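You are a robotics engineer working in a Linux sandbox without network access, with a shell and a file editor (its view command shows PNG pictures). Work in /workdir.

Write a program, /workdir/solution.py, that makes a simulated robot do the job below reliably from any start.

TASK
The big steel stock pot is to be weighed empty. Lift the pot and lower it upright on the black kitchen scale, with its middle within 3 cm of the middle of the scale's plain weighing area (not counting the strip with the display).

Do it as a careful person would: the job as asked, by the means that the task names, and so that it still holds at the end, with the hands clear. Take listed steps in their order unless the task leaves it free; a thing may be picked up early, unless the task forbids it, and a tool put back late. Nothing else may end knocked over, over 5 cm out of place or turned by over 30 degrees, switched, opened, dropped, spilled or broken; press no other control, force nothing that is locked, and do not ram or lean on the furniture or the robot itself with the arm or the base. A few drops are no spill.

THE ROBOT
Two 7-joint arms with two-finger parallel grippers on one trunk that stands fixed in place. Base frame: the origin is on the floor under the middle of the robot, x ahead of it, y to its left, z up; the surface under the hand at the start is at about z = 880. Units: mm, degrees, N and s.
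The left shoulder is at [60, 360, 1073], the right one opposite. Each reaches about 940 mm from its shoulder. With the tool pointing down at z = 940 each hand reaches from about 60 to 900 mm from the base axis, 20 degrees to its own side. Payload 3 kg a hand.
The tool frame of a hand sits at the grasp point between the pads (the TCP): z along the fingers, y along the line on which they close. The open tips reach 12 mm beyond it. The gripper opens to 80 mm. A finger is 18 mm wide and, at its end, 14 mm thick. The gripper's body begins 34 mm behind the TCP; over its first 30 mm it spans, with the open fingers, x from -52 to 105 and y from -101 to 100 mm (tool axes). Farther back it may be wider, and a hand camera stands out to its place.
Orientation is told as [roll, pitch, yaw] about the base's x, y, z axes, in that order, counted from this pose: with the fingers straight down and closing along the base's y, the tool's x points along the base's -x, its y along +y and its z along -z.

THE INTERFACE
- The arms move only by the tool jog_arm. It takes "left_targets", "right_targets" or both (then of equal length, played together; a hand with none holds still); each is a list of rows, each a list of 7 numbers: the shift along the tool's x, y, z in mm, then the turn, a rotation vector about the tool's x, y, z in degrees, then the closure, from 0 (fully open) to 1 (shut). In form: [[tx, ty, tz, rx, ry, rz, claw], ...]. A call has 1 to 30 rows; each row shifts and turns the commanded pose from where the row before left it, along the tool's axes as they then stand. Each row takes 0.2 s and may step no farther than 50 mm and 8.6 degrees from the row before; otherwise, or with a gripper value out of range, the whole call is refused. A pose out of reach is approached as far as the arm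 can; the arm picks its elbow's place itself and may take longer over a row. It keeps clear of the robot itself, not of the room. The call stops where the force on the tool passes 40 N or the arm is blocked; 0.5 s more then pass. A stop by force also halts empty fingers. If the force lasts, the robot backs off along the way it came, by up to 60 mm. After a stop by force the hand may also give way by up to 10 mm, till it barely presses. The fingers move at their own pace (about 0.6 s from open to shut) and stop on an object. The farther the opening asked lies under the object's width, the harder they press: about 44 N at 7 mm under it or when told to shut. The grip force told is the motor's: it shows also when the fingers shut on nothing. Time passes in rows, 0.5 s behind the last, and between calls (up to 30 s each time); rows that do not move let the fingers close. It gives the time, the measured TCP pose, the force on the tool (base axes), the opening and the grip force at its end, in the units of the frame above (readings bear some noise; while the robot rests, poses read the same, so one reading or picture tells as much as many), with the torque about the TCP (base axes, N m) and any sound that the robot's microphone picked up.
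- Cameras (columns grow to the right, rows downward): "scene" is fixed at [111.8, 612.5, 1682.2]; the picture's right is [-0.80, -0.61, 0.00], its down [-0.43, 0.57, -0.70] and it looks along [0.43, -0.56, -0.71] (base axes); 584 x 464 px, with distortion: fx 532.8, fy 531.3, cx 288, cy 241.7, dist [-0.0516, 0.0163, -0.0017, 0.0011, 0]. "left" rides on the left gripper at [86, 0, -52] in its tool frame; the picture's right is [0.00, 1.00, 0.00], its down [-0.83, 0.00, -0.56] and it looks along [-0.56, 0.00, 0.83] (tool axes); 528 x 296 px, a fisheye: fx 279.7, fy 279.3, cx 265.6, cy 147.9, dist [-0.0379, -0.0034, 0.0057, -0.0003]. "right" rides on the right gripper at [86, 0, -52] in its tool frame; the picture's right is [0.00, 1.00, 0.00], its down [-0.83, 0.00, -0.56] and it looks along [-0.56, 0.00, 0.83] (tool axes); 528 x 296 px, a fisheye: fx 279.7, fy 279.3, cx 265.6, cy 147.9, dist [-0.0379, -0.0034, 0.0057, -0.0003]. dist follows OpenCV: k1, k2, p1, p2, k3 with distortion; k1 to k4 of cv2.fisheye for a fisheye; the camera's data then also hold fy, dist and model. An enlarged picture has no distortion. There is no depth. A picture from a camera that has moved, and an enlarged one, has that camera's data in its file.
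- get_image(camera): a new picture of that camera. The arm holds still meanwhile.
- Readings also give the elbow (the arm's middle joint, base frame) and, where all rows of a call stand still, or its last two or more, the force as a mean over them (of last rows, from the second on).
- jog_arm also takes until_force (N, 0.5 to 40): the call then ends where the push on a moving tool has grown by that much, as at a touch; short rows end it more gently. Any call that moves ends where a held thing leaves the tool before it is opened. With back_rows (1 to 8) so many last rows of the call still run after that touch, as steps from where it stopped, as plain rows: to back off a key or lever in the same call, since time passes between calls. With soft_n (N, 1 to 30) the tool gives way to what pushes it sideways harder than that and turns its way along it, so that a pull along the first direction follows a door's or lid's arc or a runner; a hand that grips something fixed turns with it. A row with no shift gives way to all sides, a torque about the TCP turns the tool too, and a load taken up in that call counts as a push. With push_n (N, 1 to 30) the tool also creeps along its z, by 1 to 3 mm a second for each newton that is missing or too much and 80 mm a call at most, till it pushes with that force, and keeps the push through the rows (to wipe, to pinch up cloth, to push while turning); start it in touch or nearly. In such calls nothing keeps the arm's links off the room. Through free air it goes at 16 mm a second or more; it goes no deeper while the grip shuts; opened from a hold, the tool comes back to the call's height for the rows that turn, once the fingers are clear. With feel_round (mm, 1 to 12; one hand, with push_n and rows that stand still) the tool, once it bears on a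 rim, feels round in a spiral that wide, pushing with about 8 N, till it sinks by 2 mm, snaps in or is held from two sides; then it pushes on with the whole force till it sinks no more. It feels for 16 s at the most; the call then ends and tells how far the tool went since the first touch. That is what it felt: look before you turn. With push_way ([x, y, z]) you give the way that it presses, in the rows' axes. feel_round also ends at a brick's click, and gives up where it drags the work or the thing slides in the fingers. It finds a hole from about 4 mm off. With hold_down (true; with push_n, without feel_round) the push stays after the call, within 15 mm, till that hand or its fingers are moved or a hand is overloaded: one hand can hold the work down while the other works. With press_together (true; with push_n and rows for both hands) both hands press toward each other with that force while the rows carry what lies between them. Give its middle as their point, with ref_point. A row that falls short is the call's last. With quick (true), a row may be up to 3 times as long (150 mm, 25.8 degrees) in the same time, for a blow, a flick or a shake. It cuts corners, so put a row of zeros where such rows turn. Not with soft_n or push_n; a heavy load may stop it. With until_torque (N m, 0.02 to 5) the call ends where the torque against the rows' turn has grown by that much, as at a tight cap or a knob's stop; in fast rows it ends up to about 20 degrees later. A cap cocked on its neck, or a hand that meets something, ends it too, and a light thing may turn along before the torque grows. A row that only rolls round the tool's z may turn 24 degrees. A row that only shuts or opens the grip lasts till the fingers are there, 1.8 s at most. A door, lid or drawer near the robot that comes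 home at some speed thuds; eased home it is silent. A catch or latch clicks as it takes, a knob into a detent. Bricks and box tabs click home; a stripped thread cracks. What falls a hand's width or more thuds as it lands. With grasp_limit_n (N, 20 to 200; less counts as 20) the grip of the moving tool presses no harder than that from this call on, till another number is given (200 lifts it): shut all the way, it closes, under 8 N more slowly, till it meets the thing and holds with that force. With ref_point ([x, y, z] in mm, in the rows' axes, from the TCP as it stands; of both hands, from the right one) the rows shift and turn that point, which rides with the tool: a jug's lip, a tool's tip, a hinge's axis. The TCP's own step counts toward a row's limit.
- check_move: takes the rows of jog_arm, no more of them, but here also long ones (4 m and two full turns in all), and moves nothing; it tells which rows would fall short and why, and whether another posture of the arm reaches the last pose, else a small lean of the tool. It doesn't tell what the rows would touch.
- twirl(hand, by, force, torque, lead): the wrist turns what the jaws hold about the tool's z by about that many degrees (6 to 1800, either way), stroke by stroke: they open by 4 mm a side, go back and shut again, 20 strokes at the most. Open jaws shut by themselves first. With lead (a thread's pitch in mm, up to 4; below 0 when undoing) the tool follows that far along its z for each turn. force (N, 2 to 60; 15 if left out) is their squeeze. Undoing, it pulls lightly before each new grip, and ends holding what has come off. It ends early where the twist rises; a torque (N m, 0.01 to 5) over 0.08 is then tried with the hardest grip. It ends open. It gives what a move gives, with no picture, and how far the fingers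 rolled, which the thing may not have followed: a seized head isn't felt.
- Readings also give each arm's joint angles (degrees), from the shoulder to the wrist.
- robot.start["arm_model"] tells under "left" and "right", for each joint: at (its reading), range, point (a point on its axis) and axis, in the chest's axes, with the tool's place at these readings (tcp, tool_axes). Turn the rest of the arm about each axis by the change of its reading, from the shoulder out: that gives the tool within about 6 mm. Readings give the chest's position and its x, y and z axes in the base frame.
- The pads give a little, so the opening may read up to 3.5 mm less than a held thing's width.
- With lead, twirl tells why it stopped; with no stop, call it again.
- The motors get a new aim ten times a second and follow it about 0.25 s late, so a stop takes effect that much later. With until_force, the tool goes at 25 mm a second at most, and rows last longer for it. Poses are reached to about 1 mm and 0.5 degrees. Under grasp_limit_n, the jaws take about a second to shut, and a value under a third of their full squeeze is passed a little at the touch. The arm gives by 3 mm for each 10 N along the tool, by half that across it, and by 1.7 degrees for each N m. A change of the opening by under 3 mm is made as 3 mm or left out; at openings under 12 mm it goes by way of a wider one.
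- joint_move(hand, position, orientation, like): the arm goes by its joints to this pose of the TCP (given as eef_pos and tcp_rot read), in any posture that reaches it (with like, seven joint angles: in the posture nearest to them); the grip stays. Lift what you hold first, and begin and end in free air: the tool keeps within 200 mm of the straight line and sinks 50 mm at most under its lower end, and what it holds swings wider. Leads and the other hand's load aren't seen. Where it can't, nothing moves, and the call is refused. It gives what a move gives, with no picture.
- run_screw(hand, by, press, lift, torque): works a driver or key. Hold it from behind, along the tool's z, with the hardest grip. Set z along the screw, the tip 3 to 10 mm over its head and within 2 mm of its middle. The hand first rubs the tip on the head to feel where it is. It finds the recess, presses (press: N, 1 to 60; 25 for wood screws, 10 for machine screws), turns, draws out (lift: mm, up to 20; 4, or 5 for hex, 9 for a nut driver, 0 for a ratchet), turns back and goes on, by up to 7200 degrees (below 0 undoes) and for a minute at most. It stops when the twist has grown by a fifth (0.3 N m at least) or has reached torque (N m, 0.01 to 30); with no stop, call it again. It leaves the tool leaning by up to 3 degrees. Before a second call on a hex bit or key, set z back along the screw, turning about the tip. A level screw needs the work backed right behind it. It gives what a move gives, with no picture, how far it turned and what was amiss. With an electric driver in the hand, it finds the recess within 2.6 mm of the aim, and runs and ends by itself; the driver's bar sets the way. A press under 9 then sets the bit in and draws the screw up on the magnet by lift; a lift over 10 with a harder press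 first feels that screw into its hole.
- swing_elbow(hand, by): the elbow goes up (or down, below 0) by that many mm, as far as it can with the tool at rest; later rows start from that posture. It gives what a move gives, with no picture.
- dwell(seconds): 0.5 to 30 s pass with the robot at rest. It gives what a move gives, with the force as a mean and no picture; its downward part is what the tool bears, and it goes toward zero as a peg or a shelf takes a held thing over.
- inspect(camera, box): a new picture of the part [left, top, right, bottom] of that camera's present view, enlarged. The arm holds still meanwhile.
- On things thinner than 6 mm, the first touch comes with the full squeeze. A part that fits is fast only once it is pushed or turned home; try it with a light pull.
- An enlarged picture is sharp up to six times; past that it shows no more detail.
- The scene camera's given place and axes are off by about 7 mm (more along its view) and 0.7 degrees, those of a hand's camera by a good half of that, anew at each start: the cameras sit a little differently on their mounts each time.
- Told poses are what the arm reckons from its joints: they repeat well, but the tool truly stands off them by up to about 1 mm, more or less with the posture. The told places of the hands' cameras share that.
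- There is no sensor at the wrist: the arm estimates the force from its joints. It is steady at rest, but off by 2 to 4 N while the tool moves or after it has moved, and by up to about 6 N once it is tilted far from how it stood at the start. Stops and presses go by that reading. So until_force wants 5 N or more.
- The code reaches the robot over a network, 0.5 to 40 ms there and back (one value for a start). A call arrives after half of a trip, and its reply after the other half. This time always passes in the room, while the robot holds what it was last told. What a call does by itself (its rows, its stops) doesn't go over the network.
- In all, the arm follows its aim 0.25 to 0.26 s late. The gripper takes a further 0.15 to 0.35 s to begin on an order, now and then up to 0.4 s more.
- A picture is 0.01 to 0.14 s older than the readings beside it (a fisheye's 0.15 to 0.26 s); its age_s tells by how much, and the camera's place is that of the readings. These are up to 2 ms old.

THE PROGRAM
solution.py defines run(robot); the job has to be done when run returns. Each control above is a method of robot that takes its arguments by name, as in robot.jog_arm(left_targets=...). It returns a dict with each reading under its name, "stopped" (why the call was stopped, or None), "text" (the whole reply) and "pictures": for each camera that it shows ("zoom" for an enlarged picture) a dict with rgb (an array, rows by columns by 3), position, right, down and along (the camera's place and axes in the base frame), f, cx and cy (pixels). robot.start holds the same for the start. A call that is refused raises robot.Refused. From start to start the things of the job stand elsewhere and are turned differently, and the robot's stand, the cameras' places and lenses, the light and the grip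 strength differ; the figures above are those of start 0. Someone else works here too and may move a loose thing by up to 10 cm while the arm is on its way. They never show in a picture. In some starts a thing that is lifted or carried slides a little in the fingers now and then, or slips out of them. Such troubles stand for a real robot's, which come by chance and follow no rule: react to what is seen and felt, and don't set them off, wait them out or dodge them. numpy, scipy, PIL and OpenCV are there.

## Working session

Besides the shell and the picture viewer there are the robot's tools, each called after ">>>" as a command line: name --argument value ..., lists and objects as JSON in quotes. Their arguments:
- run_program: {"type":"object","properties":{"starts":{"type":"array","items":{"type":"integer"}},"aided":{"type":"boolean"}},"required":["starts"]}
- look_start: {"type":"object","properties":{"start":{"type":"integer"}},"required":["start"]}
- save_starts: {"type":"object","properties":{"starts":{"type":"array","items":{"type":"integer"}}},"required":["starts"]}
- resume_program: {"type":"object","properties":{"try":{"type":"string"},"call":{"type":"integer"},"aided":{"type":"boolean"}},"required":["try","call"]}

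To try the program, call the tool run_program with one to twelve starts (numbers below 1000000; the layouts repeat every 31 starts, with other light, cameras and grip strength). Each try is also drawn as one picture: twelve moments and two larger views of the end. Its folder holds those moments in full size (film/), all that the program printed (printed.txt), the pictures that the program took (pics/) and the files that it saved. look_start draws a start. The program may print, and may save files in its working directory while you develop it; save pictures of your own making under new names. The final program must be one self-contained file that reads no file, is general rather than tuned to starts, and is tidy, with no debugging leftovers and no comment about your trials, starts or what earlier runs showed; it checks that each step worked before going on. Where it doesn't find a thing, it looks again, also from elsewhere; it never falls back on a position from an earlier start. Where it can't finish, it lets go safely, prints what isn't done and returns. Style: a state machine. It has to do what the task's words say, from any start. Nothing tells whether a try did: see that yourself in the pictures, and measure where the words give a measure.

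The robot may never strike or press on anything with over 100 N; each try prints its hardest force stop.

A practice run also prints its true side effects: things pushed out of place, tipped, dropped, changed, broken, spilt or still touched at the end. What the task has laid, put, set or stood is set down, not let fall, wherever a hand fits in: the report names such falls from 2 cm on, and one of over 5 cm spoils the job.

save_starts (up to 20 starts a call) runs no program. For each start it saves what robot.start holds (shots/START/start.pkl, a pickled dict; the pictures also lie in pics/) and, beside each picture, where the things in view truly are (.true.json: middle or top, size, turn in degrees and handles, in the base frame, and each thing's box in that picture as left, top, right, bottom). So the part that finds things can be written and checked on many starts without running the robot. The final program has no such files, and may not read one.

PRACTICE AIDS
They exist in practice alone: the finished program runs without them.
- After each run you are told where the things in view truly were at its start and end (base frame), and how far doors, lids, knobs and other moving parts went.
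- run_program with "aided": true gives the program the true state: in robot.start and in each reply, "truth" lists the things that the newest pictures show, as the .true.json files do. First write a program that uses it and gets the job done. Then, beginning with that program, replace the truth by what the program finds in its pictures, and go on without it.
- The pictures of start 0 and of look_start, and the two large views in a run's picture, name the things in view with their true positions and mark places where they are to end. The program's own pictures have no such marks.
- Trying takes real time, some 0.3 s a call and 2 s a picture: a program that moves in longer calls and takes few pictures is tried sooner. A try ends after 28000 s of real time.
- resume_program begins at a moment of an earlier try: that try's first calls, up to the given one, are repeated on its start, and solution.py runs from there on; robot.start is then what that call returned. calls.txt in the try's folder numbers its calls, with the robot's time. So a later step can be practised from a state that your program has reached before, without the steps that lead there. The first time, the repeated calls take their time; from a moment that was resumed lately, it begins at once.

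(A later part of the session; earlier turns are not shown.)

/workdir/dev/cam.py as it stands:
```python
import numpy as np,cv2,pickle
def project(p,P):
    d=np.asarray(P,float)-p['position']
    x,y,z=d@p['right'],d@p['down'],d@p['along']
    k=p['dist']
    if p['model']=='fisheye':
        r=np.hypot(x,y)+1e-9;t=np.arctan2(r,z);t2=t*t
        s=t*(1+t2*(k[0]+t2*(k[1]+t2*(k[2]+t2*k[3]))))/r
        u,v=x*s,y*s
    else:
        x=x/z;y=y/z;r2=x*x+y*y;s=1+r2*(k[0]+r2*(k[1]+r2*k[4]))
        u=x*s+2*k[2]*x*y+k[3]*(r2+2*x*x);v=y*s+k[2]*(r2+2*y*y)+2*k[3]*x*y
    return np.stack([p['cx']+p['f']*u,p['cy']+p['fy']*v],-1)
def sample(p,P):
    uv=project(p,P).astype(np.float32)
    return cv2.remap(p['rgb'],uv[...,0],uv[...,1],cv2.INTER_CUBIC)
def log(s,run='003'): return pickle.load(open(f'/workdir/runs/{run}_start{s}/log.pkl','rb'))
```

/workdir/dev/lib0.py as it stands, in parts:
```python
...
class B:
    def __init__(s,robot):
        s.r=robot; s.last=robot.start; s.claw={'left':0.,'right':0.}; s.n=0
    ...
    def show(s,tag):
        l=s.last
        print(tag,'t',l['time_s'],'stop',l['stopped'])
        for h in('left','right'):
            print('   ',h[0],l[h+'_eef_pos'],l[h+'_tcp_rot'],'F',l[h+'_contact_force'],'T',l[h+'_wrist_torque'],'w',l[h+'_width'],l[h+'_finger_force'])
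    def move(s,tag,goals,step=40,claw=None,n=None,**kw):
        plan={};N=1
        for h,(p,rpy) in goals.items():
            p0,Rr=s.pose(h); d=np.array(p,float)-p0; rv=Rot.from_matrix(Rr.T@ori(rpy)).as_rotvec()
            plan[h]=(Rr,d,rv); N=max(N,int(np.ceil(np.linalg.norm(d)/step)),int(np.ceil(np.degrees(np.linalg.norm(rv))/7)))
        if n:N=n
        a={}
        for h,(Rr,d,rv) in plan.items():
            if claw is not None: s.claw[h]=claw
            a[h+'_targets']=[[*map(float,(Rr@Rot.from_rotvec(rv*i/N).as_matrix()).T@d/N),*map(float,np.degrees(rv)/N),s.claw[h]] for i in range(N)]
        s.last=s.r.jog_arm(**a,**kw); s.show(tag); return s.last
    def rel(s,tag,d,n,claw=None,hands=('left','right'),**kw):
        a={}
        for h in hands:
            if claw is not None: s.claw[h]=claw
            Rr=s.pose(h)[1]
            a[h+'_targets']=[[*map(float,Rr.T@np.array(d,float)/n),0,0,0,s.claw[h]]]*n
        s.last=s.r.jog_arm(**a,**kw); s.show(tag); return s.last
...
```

View /workdir/dev/m1.png

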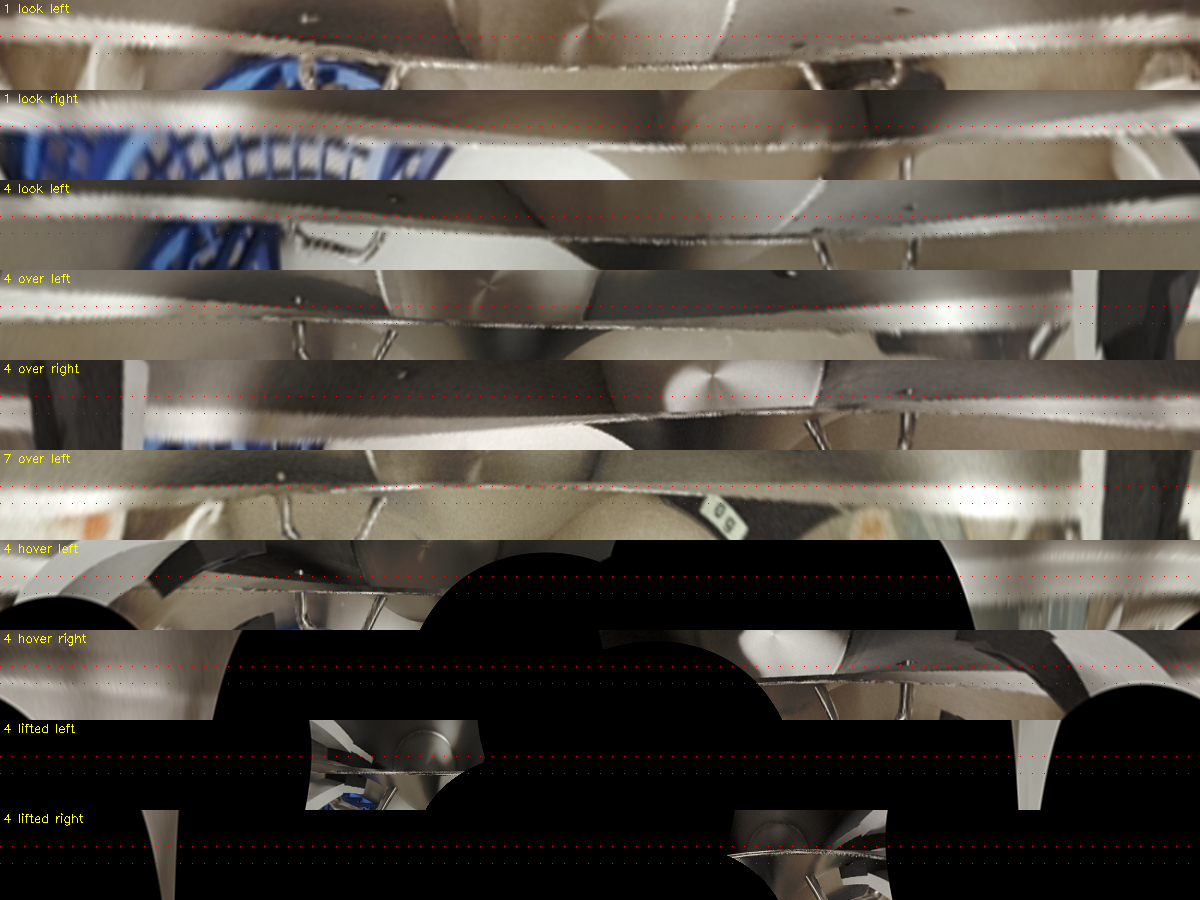

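View /workdir/dev/m2.png

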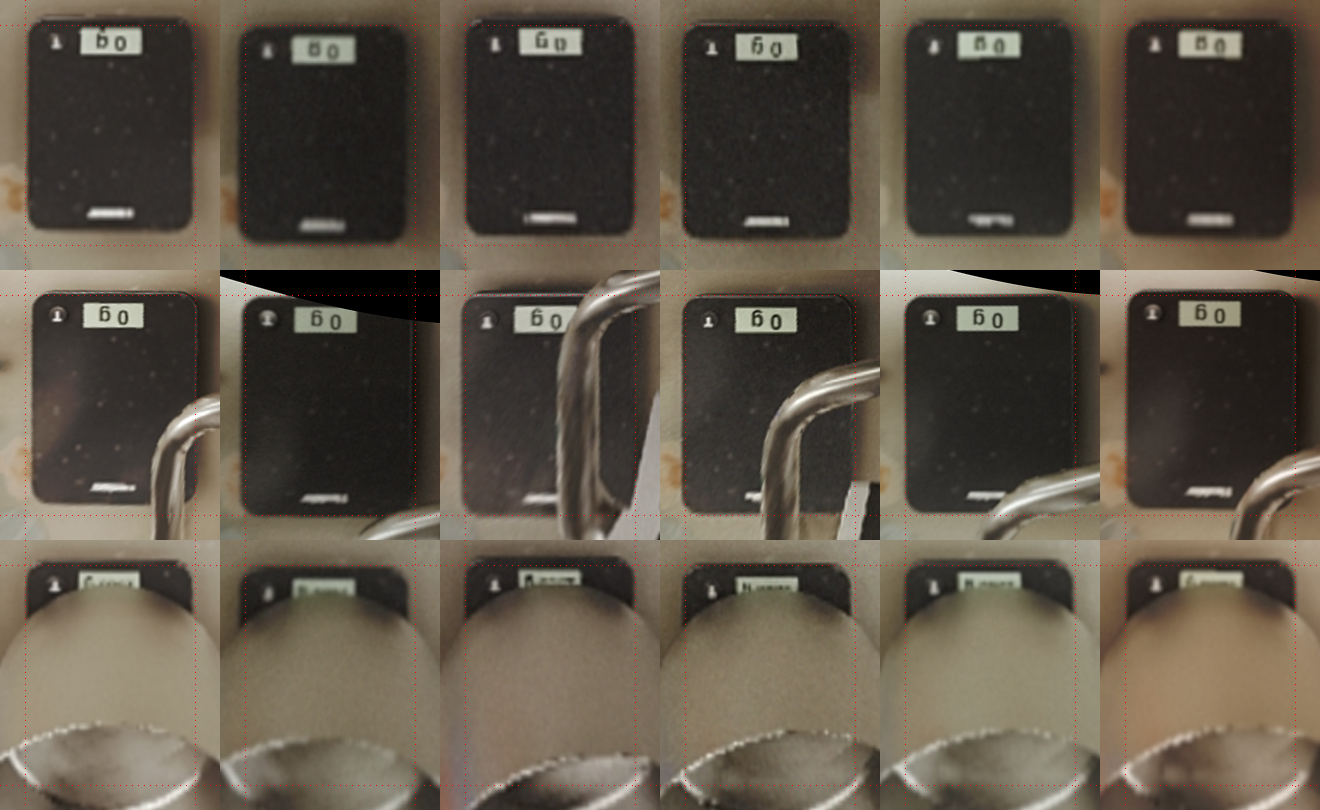

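```bash
cd /workdir/dev; cat > p1_head.py <<'E'
"""Lifts the stock pot by its rim with both hands and sets it on the kitchen scale.

Lengths are in mm and forces in N, in the robot's base frame.
"""
from dataclasses import dataclass

import cv2
import numpy as np
from scipy.optimize import least_squares
from scipy.spatial.transform import Rotation

HANDS = ("left", "right")
SIDE = {"left": 1.0, "right": -1.0}
AHEAD, LEFT, UP = np.eye(3)
FINGERS_DOWN = np.diag([-1.0, 1.0, -1.0])

# The counter and the part of it that is searched.
COUNTER_Z = 880.0
WORK_MIDDLE = np.array([530.0, 50.0, 0.0])
WORK_HALF = (330.0, 600.0)

# The pot.
POT_HEIGHT = 191.0
RIM_RADIUS = 121.5
WALL_RADIUS = 115.5

# The scale, in its own frame: x runs from the display to the far edge.
SCALE_HALF = np.array([110.0, 85.0])
SCALE_CORNER = 16.0
SCALE_HEIGHT = 18.0
DISPLAY_MIDDLE = np.array([-86.0, 0.0])
DISPLAY_HALF = np.array([12.5, 30.5])
PAN_MIDDLE = np.array([18.0, 0.0])
TARE_BUTTON = np.array([-86.0, -55.0])
E
cat > p2_see.py <<'E'


# ---------------------------------------------------------------- geometry

def unit(vector):
    return vector / np.linalg.norm(vector, axis=-1, keepdims=True)


def flat(vector):
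    """The level part of a vector."""
    return vector * (1.0, 1.0, 0.0)


def spacing(a, b):
    """The level distance between two places."""
    return float(np.linalg.norm(flat(a - b)))


def leaned(axis):
    """The smallest rotation that takes the vertical to this axis."""
    side = unit(np.cross(axis, AHEAD))
    return np.column_stack([np.cross(side, axis), side, axis])


@dataclass
class Pot:
    top: np.ndarray   # middle of the rim
    axis: np.ndarray  # from the bottom to the rim

    @property
    def tilt(self):
        return float(np.degrees(np.arccos(min(1.0, self.axis[2]))))

    @property
    def foot(self):
        return self.top - POT_HEIGHT * self.axis

    def hides(self, eye, points):
        """Which of these points lie behind the pot as seen from the eye."""
        frame = leaned(self.axis)
        start = (eye - self.top) @ frame
        ray = (points - eye) @ frame
        drop = np.minimum(ray[..., 2], -1e-6)
        enter = np.clip(-start[2] / drop, 0.0, 1.0)
        leave = np.clip((-POT_HEIGHT - start[2]) / drop, 0.0, 1.0)
        nearest = -(ray[..., :2] @ start[:2]) / ((ray[..., :2] ** 2).sum(-1) + 1e-6)
        passing = start[:2] + np.clip(nearest, enter, leave)[..., None] * ray[..., :2]
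        return np.linalg.norm(passing, axis=-1) < RIM_RADIUS + 4.0


@dataclass
class Scale:
    top: np.ndarray  # middle of the whole top face
    yaw: float       # radians

    def way(self, local):
        c, s = np.cos(self.yaw), np.sin(self.yaw)
        return local @ np.array([[c, s, 0.0], [-s, c, 0.0]])

    def place(self, local):
        return self.top + self.way(local)

    def gap(self, point):
        """The level distance from the scale's body to a point."""
        local = self.way(np.eye(2)) @ (point - self.top)
        return float(np.linalg.norm(np.maximum(np.abs(local) - SCALE_HALF, 0.0)))


def rounded_box(half, corner, step):
    """Points and outward normals round a rectangle with rounded corners."""
    inner = half - corner
    points, normals = [], []
    for sign in (1.0, -1.0):
        for k in (0, 1):
            normal, along = sign * np.eye(2)[k], np.eye(2)[1 - k]
            for t in np.arange(step / 2 - inner[1 - k], inner[1 - k], step):
                points.append(normal * half[k] + along * t)
                normals.append(normal)
    for angle in np.arange(0.0, 2 * np.pi, step / corner):
        normal = np.array([np.cos(angle + 0.1), np.sin(angle + 0.1)])
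        points.append(np.sign(normal) * inner + corner * normal)
        normals.append(normal)
    return np.array(points), np.array(normals)


def scale_edges():
    """The scale's edges: points, the way each gets brighter, and which are the display's."""
    body, outward = rounded_box(SCALE_HALF, SCALE_CORNER, 6.0)
    display, away = rounded_box(DISPLAY_HALF, 0.3, 3.0)
    points = np.vstack([body, display + DISPLAY_MIDDLE])
    return points, np.vstack([outward, -away]), np.arange(len(points)) >= len(body)


EDGE_POINTS, EDGE_NORMALS, ON_DISPLAY = scale_edges()


# -------------------------------------------------------------- perception

class View:
    """One picture of a hand camera, looked up by places in the room."""

    def __init__(self, picture):
        self.picture = picture
        self.eye = np.asarray(picture["position"], float)
        self.axes = np.array([picture[name] for name in ("right", "down", "along")], float)
        grey = picture["rgb"].astype(np.float32).mean(axis=2)
        self.shade = cv2.GaussianBlur(np.log(grey + 20.0), (0, 0), 0.7)

    def read(self, points):
        """Log brightness at a 2D array of places, and which of them the picture covers."""
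        lens = self.picture
        x, y, z = np.moveaxis((points - self.eye) @ self.axes.T, -1, 0)
        radius = np.hypot(x, y) + 1e-9
        angle = np.arctan2(radius, z)
        gain = angle * np.polyval([*lens["dist"][::-1], 1.0], angle ** 2) / radius
        u = (lens["cx"] + lens["f"] * gain * x).astype(np.float32)
        v = (lens["cy"] + lens["fy"] * gain * y).astype(np.float32)
        rows, columns = self.shade.shape
        inside = (z > 0) & (u > 2) & (u < columns - 3) & (v > 2) & (v < rows - 3)
        return cv2.remap(self.shade, u, v, cv2.INTER_LINEAR, borderMode=cv2.BORDER_REPLICATE), inside

    def edge_map(self, middle, axis, half, cell, pot=None):
        """Places on a plane, the direction of the edge at each (complex, up to 1), and what is in sight."""
        frame = leaned(axis)
        rows, columns = (np.arange(-h, h + 1, cell) for h in half)
        places = middle + rows[:, None, None] * frame[:, 0] + columns[None, :, None] * frame[:, 1]
        shade, seen = self.read(places)
        if pot is not None:
            seen &= ~pot.hides(self.eye, places)
        down, across = np.gradient(cv2.GaussianBlur(shade, (0, 0), 0.8))
        slope = down + 1j * across
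        return places, seen * slope / np.hypot(np.abs(slope), 0.03), seen

    def profiles(self, points, normals, offsets, blur):
        """The slope of the brightness along each normal, per mm, and which points are in sight."""
        shade, inside = self.read(points[:, None] + offsets[None, :, None] * normals[:, None])
        step = offsets[1] - offsets[0]
        shade = cv2.GaussianBlur(shade, (0, 1), blur / step)
        return np.gradient(shade, step, axis=1), inside[:, np.abs(offsets) < 3.0].all(axis=1)


def match(image, kernel):
    """The real part of the correlation of two complex arrays."""
    return sum(cv2.filter2D(np.float32(part(image)), -1, np.float32(part(kernel)),
                            borderType=cv2.BORDER_CONSTANT) for part in (np.real, np.imag))


def search_rim(view, middle, axis, half):
    """The best ring of the rim's size on one plane: its score and the pot it stands for."""
    cell = 4.0
    places, edges, _ = view.edge_map(middle, axis, np.add(half, RIM_RADIUS), cell)
    steps = np.arange(-34, 35) * cell
    spoke = steps[:, None] + 1j * steps[None, :]
    ring = np.exp(-0.5 * ((np.abs(spoke) - RIM_RADIUS + 1.5) / 3.0) ** 2)
    score = match(edges ** 2, ring * np.exp(2j * np.angle(spoke)) / ring.sum())
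    best = np.unravel_index(np.argmax(score), score.shape)
    return float(score[best]), Pot(places[best], axis)


def rim_points(view, pot, reach):
    """Where the picture shows the rim's outer edge near a guess, and the share of the rim in sight."""
    angles = np.radians(np.arange(0.0, 360.0, 2.0))
    spokes = np.column_stack([np.cos(angles), np.sin(angles)]) @ leaned(pot.axis)[:, :2].T
    points = pot.top + RIM_RADIUS * spokes
    offsets = np.arange(-reach - 25.0, reach, 0.5)
    slope, seen = view.profiles(points, spokes, offsets, 0.7)
    slope = np.tanh(cv2.blur(slope, (1, 3)) / 0.12)
    # Inside the edge the lip shows as a bright band, widest on the side away from the camera.
    sight = points - view.eye
    band = np.clip(-8.0 * (sight * spokes).sum(1) / (sight @ pot.axis), 2.5, 14.0)
    inner = np.array([np.interp(offsets - b, offsets, row) for b, row in zip(band, slope)])
    score = (np.abs(slope) + 0.6 * np.maximum(inner, 0.0)) * np.exp(-(offsets / reach) ** 4)
    best = score.argmax(axis=1)
    found = seen & (score.max(axis=1) > 0.2)
    return (points + offsets[best, None] * spokes)[found], seen.mean()


def rim_misses(pot, eye, points):
    """By how much the rays from the eye through these points miss the rim."""
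    rays = points - eye
    hits = eye + rays * (((pot.top - eye) @ pot.axis) / (rays @ pot.axis))[:, None]
    return np.linalg.norm(hits - pot.top, axis=1) - RIM_RADIUS


def fit_rim(view, guess, standing):
    """Fits the rim in one picture; a standing pot keeps its height and axis.

    Returns the pot, the share of the rim in sight and how much of that bears the fit out.
    """
    leeway = np.array([30.0, 30.0] if standing else [30.0, 30.0, 8.0, 0.06, 0.06])

    def shifted(change):
        change = np.pad(change * leeway, (0, 5 - len(change)))
        return Pot(guess.top + change[:3], unit(guess.axis + (*change[3:], 0.0)))

    change = np.zeros(len(leeway))
    for reach in (18.0, 10.0, 6.0, 5.0):
        points, in_sight = rim_points(view, shifted(change), reach)
        if len(points) < 20:
            return guess, in_sight, 0.0
        change = least_squares(lambda c: np.append(rim_misses(shifted(c), view.eye, points), c),
                               change, loss="cauchy", f_scale=reach / 4).x
    pot = shifted(change)
    points, in_sight = rim_points(view, pot, 12.0)
    close = np.abs(rim_misses(pot, view.eye, points)) < 3.0
    return pot, in_sight, close.sum() / max(180.0 * in_sight, 1.0)


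def search_scale(view, middle, half, pot):
    """The place and turn at which the scale's edges fit the picture best."""
    cell, size = 4.0, 38
    places, edges, seen = view.edge_map(middle, UP, np.add(half, 140.0), cell, pot)
    best_score, best = -1.0, None
    for yaw in np.radians(np.arange(0.0, 360.0, 5.0)):
        turned = Scale(np.zeros(3), yaw)
        cells = np.round(turned.way(EDGE_POINTS)[:, :2] / cell).astype(int) + size
        kernel = np.zeros((2 * size + 1, 2 * size + 1), complex)
        np.add.at(kernel, tuple(cells.T), turned.way(EDGE_NORMALS) @ (1.0, 1j, 0.0))
        count = cv2.filter2D(np.float32(seen), -1, np.float32(np.abs(kernel)), borderType=cv2.BORDER_CONSTANT)
        score = match(edges, kernel) / (count + 40.0)
        spot = np.unravel_index(np.argmax(score), score.shape)
        if score[spot] > best_score:
            best_score, best = score[spot], Scale(places[spot], yaw)
    return best


def fit_scale(view, guess, pot):
    """Fits the scale's outline and display in one picture.

    Returns the scale, the share of its edges in sight and how much of that bears the fit out.
    """
    scale = guess
    for reach in (14.0, 8.0, 5.0, 5.0):
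        points, normals = scale.place(EDGE_POINTS), scale.way(EDGE_NORMALS)
        # Where a side faces the camera, the outline is that side's lower edge.
        facing = ~ON_DISPLAY & (((view.eye - points) * normals).sum(1) > 0)
        points = points - 0.7 * SCALE_HEIGHT * facing[:, None] * UP
        offsets = np.arange(-reach, reach + 0.1, 0.5)
        slope, seen = view.profiles(points, normals, offsets, 1.0)
        seen &= ~pot.hides(view.eye, points)
        found = seen & (slope.max(axis=1) > 0.03)
        if found.sum() < 20:
            return scale, seen.mean(), 0.0
        miss = offsets[slope.argmax(axis=1)][found]
        lever = np.cross(points - scale.top, normals)[found, 2]
        effect = np.column_stack([normals[found, :2], lever / 100.0])
        change = least_squares(lambda c: np.append(effect @ c - miss, 0.1 * c),
                               np.zeros(3), loss="cauchy", f_scale=reach / 4).x
        scale = Scale(scale.top + (*change[:2], 0.0), scale.yaw + change[2] / 100.0)
    close = np.zeros(len(points), bool)
    close[found] = np.abs(effect @ change - miss) < 3.0
    support = min(close[part].sum() / max((seen & part).sum(), 12) for part in (ON_DISPLAY, ~ON_DISPLAY))
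    return scale, seen.mean(), support
E
cat > t2.py <<'E'
import time,sys
exec(open('p1_head.py').read()+open('p2_see.py').read())
from cam import log
np.set_printoptions(precision=1,suppress=True,linewidth=200)
for tag in ('look','over','hover','end'):
  A=[];t0=time.time()
  for s in range(1,13):
    if s==6 and tag=='end': continue
    e=[e for e in log(s) if e['tag']==tag][-1]; C=np.array(e['truth']['stock pot']['centre'])+[0,0,95]
    for c in HANDS:
        v=View(e['pics'][c])
        sc,g=search_rim(v,WORK_MIDDLE+C[2]*UP,UP,WORK_HALF)
        p,vis,sup=fit_rim(v,g,True); q,vis2,sup2=fit_rim(v,p,False)
        A.append([s,sc*100,*(g.top-C)[:2],*(p.top-C)[:2],vis*100,sup*100,*(q.top-C),*np.degrees(q.axis[:2]),sup2*100])
  A=np.array(A);print(tag,time.time()-t0,'\n mean',A.mean(0),'\n sd  ',A.std(0),'\n min ',A.min(0),'\n max ',A.max(0))
E
python3 t2.py
```

```text
look 1.5582399368286133 
 mean [  6.5  56.6   2.5 -11.5   2.4 -10.9  99.4  58.   11.5  -3.1 -13.3  -1.   -1.4  77.9] 
 sd   [ 3.5  6.9 17.9 36.8 19.7 36.8  2.7 16.7 18.7 39.8  7.3  0.9  1.  11.4] 
 min  [   1.    43.5  -10.5 -186.5  -12.9 -186.4   86.7   30.    -8.4 -187.5  -25.    -2.2   -3.8   41.1] 
 max  [ 12.   66.8  85.5   5.5  93.2   5.8 100.   90.   94.   22.    1.4   0.8   0.8  91.7]
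over 1.3578763008117676 
 mean [  6.5  48.    4.3  -0.2   4.6   0.9 100.   59.6   7.3   0.9  -5.1  -1.1  -0.3  70.7] 
 sd   [ 3.5  5.7 16.8  8.4 17.7  8.7  0.  12.5 18.2  9.5  3.6  1.   2.   7.5] 
 min  [  1.   37.2  -8.5  -8.5  -6.5  -6.9 100.   34.4  -5.1  -8.2 -12.9  -3.3  -4.4  51.7] 
 max  [ 12.   58.5  80.5  37.5  87.4  38.8 100.   79.4  92.8  42.1  -0.6   1.1   5.3  82.8]
hover 1.7661371231079102 
 mean [ 6.5 24.9 14.  14.2 14.7 13.8 49.4 51.5 12.5 14.5  0.3  0.   0.7 43.6] 
 sd   [ 3.5  2.4 40.1 21.5 39.9 22.3  5.3 14.  43.2 23.6  6.8  2.   2.6 32.8] 
 min  [  1.   20.2 -17.5 -34.5 -18.8 -35.9  40.6  27.4 -48.7 -40.2 -13.2  -3.4  -6.2   0. ] 
 max  [12.  31.9 91.5 59.5 92.9 60.9 60.  73.8 99.3 68.1 17.1  4.2  5.5 83.3]
end 1.142061471939087 
 mean [  6.5  46.7  -0.2   6.   -0.7   9.  100.   49.3  11.9   5.4 -11.7  -0.9  -0.3  65.8] 
 sd   [ 3.6  7.4  7.6 37.   8.1 37.   0.  13.3 10.3 39.2  8.6  1.6  1.2 11.5] 
 min  [  1.   32.7 -19.5  -9.5 -22.   -5.5 100.   28.3 -27.4 -13.3 -22.4  -3.1  -2.3  35.6] 
 max  [ 12.   67.   20.5 174.5  20.8 176.8 100.   79.4  28.7 178.7  22.    4.1   2.2  82.8]
```

```bash
cd /workdir/dev; sed -i 's/^  A=np.array(A);print.*/  A=np.array(A);print(tag);print(A.round().astype(int)) if tag in sys.argv else 0/' t2.py; python3 t2.py look over
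```

```text
look
[[   1   61   -8   -4  -10   -1  100   90   -8   -2   -2    0   -1   91]
 [   1   52   -4   -4   -2   -1  100   40    9   17  -25   -2   -1   89]
 [   2   52   -2   -6    1   -4  100   59   12   -5  -12   -1    0   69]
 [   2   43   86 -186   93 -186  100   30   94 -187    1    0   -3   41]
 [   3   51   -8    0   -9   -8  100   42    3   -4  -16    0   -1   92]
 [   3   62    4   -8    4   -5  100   69   18    9  -21   -2   -2   79]
 [   4   63   -4   -6  -12   -5  100   36   -3   -3  -14    1   -4   76]
 [   4   63   -4    6   -5    6   87   80   -1   15  -10   -2   -1   90]
 [   5   67    2    0   -1    3  100   72    3    1   -4    0   -1   84]
 [   5   60   -2   -4   -1   -5  100   64    9   14  -20   -2   -2   83]
 [   6   62   -4  -10   -7   -6  100   53    5  -10  -11   -1   -1   83]
 [   6   64    4    2    5   -1  100   61   14   20  -19   -2   -2   86]
 [   7   47    4   -4    3   -8  100   46   13   -7  -13   -1    0   74]
 [   7   45    0    0   -1    0  100   59   10   15  -18    0   -2   71]
 [   8   65    0   -6   -2   -5  100   81    1   -6   -4    0    0   84]
 [   8   64    8   -6    9   -7  100   39   20   16  -23   -2   -2   78]
 [   9   53    2   -6    1   -3  100   50   16   -1  -17   -2   -2   76]
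 [   9   59    2    2    1    2  100   69   13   19  -17   -2   -2   79]
 [  10   64   -2   -8   -2   -6  100   89   -2   -7   -1    0   -1   88]
 [  10   55  -10    4  -13    4  100   34    0   22  -23   -1   -2   81]
 [  11   52   -2  -10    3   -6  100   68    9   -7   -7   -1    0   78]
 [  11   55   -2   -2    0   -5  100   52    9   10  -13   -1    0   72]
 [  12   52   -2   -4    2   -4  100   59   16   -2  -12   -2    1   68]
 [  12   47    2  -12    1  -11  100   48   17    7  -17   -1   -2   55]]
over
[[  1  46  -4  -4  -3  -2 100  72  -3  -3  -1  -1   0  74]
 [  1  42  -4   0  -2   3 100  39   2   4  -7  -1   1  71]
 [  2  49   6  -2   4  -3 100  78   5  -5  -3  -1   0  82]
 [  2  51  10  -2   6  -1 100  58   9   0  -9  -2  -3  73]
 [  3  37  -4   0  -5  -6 100  41   6  -5 -13  -1   0  77]
 [  3  45   4   0   3  -1 100  68   5  -1  -3  -1  -1  65]
 [  4  49  -4  -2  -4   1 100  60   2  -5 -11  -3   2  68]
 [  4  59  -8   2  -5   6 100  42  -1   3  -4   0  -4  80]
 [  5  48   6   4   3   4 100  68   7  -1  -7  -2   0  68]
 [  5  58   2  -4   1  -3 100  62   3   1  -3  -1   1  66]
 [  6  38  80  38  87  39 100  34  93  42  -7  -1   5  52]
 [  6  54   8   2   7   2 100  61   7   1  -2  -2  -1  64]
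 [  7  38   8  -4   6  -3 100  48   8  -8  -7  -2   0  83]
 [  7  49   4   0   3   2 100  62   5   4  -9  -3  -3  65]
 [  8  52   0  -6   1  -5 100  71   1  -5  -1  -1   0  73]
 [  8  57   8  -2   8   1 100  63  11   2  -4  -1   0  67]
 [  9  52   2  -2   4   0 100  74   4  -3  -2  -1   0  78]
 [  9  51  -6  -2  -2   5 100  44   1   3  -6  -1  -4  65]
 [ 10  46  -2  -8   1  -7 100  73   1  -6  -1  -1   0  76]
 [ 10  46  -6   4  -6   3 100  52  -5   5  -3   1  -1  69]
 [ 11  48   6  -6   5  -6 100  79   5  -6  -1   0   0  81]
 [ 11  46   2  -2   0   0 100  63   5   6 -11  -3  -1  61]
 [ 12  49  -6   0   0  -6 100  56   1  -4  -1   1   2  77]
 [ 12  42   2  -4  -1  -2 100  58   3   4  -7  -1  -1  63]]
hover
end
```

```bash
cd /workdir/dev; cat > t3.py <<'E'
import time,sys
exec(open('p1_head.py').read()+open('p2_see.py').read())
from cam import log,project
ims=[]
for s,tag,c in [(2,'look','right'),(6,'over','left'),(10,'look','right'),(4,'over','left')]:
    e=[e for e in log(s) if e['tag']==tag][-1]; C=np.array(e['truth']['stock pot']['centre'])+[0,0,95]
    pic=e['pics'][c]; v=View(pic)
    sc,g=search_rim(v,WORK_MIDDLE+C[2]*UP,UP,WORK_HALF)
    p,vis,sup=fit_rim(v,g,True); q,vis2,sup2=fit_rim(v,p,False)
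    K=2; im=cv2.resize(pic['rgb'],None,fx=K,fy=K,interpolation=cv2.INTER_CUBIC)
    for u in project(pic,rim_points(v,q,12.)[0]): cv2.circle(im,tuple(((u+.5)*K).astype(int)),1,(0,255,0),-1)
    th=np.radians(np.arange(0,360,4.))
    for u in project(pic,C+121.5*np.column_stack([np.cos(th),np.sin(th),0*th])): cv2.circle(im,tuple(((u+.5)*K).astype(int)),1,(255,0,0),-1)
    ims.append(im[:,:, ::-1])
cv2.imwrite('m1.png',np.vstack([np.hstack([ims[0][:,400:],ims[1][:,:800]]),np.hstack([ims[2][:,400:],ims[3][:,:800]])]))
E
python3 t3.py
```

```text
(no output)
```

View /workdir/dev/m1.png

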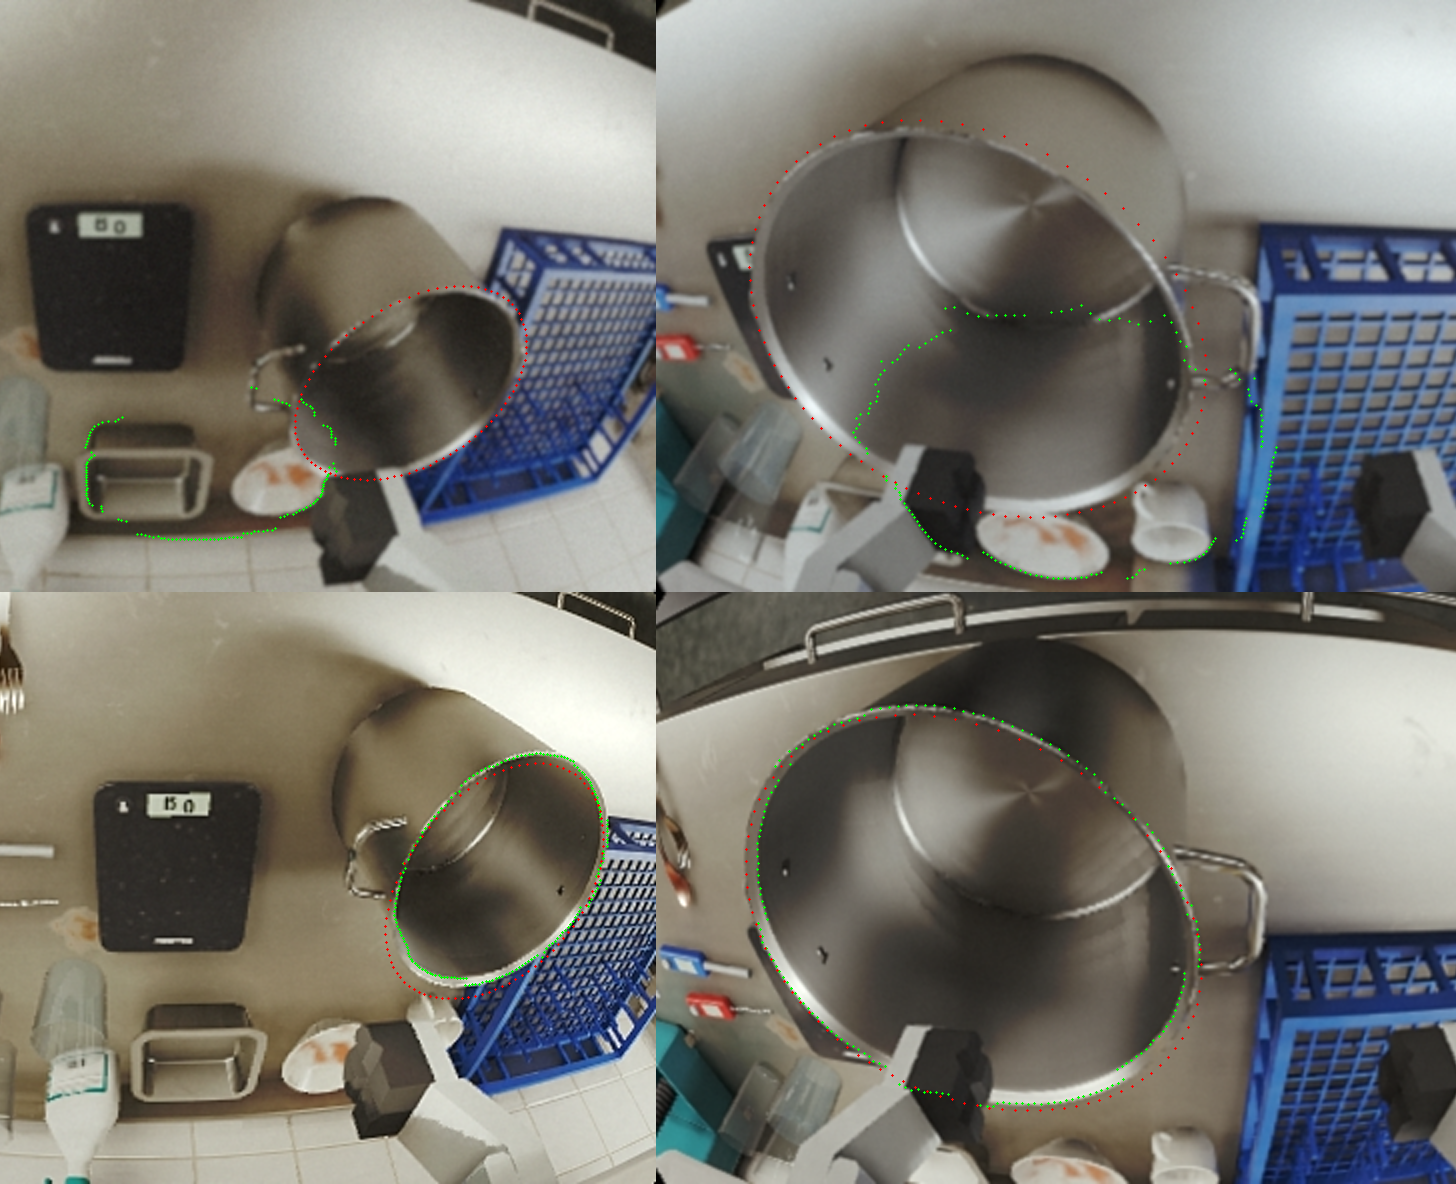

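```bash
cd /workdir; sed -e 's/^        print(tag,.t.,/        print(file=OUT,end=""); print(tag,"t",/' -e "s/l\['stopped'\])$/l['stopped'],file=OUT)/" -e "s/l\[h+'_finger_force'\])$/l[h+'_finger_force'],file=OUT,flush=True)/" -e "s/^R0=/OUT=open('log.txt','w')\nR0=/" -e "s/for i in range(N)\]$/for i in range(N)]+[[0]*6+[s.claw[h]]]*(2 if not kw else 0)/" -e "s/s.claw\[h\]\]\]\*n$/s.claw[h]]]*n+[[0]*6+[s.claw[h]]]*(2 if not kw and n>1 else 0)/" dev/lib0.py | sed -e "/^OUT=/d" -e "s/^    def __init__(s,robot):/    def __init__(s,robot):\n        global OUT; OUT=open('log.txt','w')/" > dev/lib1.py; cat dev/lib1.py > solution.py; cat >> solution.py <<'E'
def run(robot):
    b=B(robot); log=[]; T={}
    def upd(r):
        for t in r.get('truth',[]): T[t['name']]=t
    def tr():
        upd(b.last); p=T['stock pot']; s=T['kitchen scale']
        print('      TRUE pot',p['centre'],p['yaw'],p['tilt'],'scale',s['centre'],s['yaw'],file=OUT,flush=True)
    def pics(tag,cams=('left','right')):
        P={}
        for c in cams:
            r=robot.get_image(camera=c); upd(r); P[c]=r['pictures'][c]
        log.append(dict(tag=tag,pics=P,truth=dict(T),last={k:v for k,v in b.last.items() if k not in('pictures','truth')}))
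        pickle.dump(log,open('log.pkl','wb')); tr()
    upd(robot.start)
    rng=np.random.default_rng(int(robot.start['left_eef_pos'][0]*10))
    pot=lambda:np.array(T['stock pot']['centre']); pan=lambda:np.array(T['kitchen scale pan']['top'])
    look={'left':([300,220,1340],[0,0,0]),'right':([300,-80,1340],[0,0,0])}
    b.move('look',look); pics('look')
    g=lambda z,dx=0,w=115.5:{'left':([pot()[0]+dx,pot()[1]+w,z],[0,0,0]),'right':([pot()[0]+dx,pot()[1]-w,z],[0,0,0])}
    b.move('over',g(1261,-140,125)); pics('over')
    b.move('pre',g(1110,-40),claw=0.45)
    b.move('hover',g(1103)); pics('hover')
    if np.abs(np.array(b.last['left_eef_pos'])-g(1103)['left'][0]).max()>4:
        b.move('hover',g(1103)); pics('hover')
    b.move('down',g(1063),step=10,until_force=8);tr()
    b.rel('narrow',[0,0,0],1,claw=1-14/80);tr()
    b.move('down',g(1047),step=5,until_force=8);tr()
    b.rel('shut',[0,0,0],1,claw=1);pics('shut')
    b.rel('up',[0,0,45],5); pics('lifted')
    goal=pan()+[rng.uniform(-70,0),rng.uniform(100,190),0]
    for k in range(3,0,-1):
        d=(goal-pot())/k; d[2]=0
        r=b.rel('carry',d,5); pics('mid')
        if r['stopped'] or min(r['left_width'],r['right_width'])<2: break
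    else:
        h=('left','right')[rng.integers(2)]
        b.rel('drop '+h,[0,0,0],1,claw=0.75,hands=(h,)); pics('dropped')
    keep=[h for h in('left','right') if 2<b.last[h+'_width']<12]
    if keep:
        for i in range(3):
            b.rel('lower',[0,0,-50],12,until_force=7,hands=keep);tr()
            if min(b.last[h+'_contact_force'][2] for h in keep)>0: break
    b.rel('open',[0,0,0],1,claw=0.7);tr()
    b.rel('away',[0,0,16],2);tr()
    b.rel('open',[0,0,0],1,claw=0.4);tr()
    b.rel('away',[0,0,50],3);tr()
    b.move('over',g(1275,-140,125),claw=0); pics('tilted')
    b.move('look',look); pics('tiltedlook')
E
grep -n OUT dev/lib1.py
```

```text
7:        global OUT; OUT=open('log.txt','w')
12:        print(file=OUT,end=""); print(tag,"t",l['time_s'],'stop',l['stopped'],file=OUT)
14:            print('   ',h[0],l[h+'_eef_pos'],l[h+'_tcp_rot'],'F',l[h+'_contact_force'],'T',l[h+'_wrist_torque'],'w',l[h+'_width'],l[h+'_finger_force'],file=OUT,flush=True)
```

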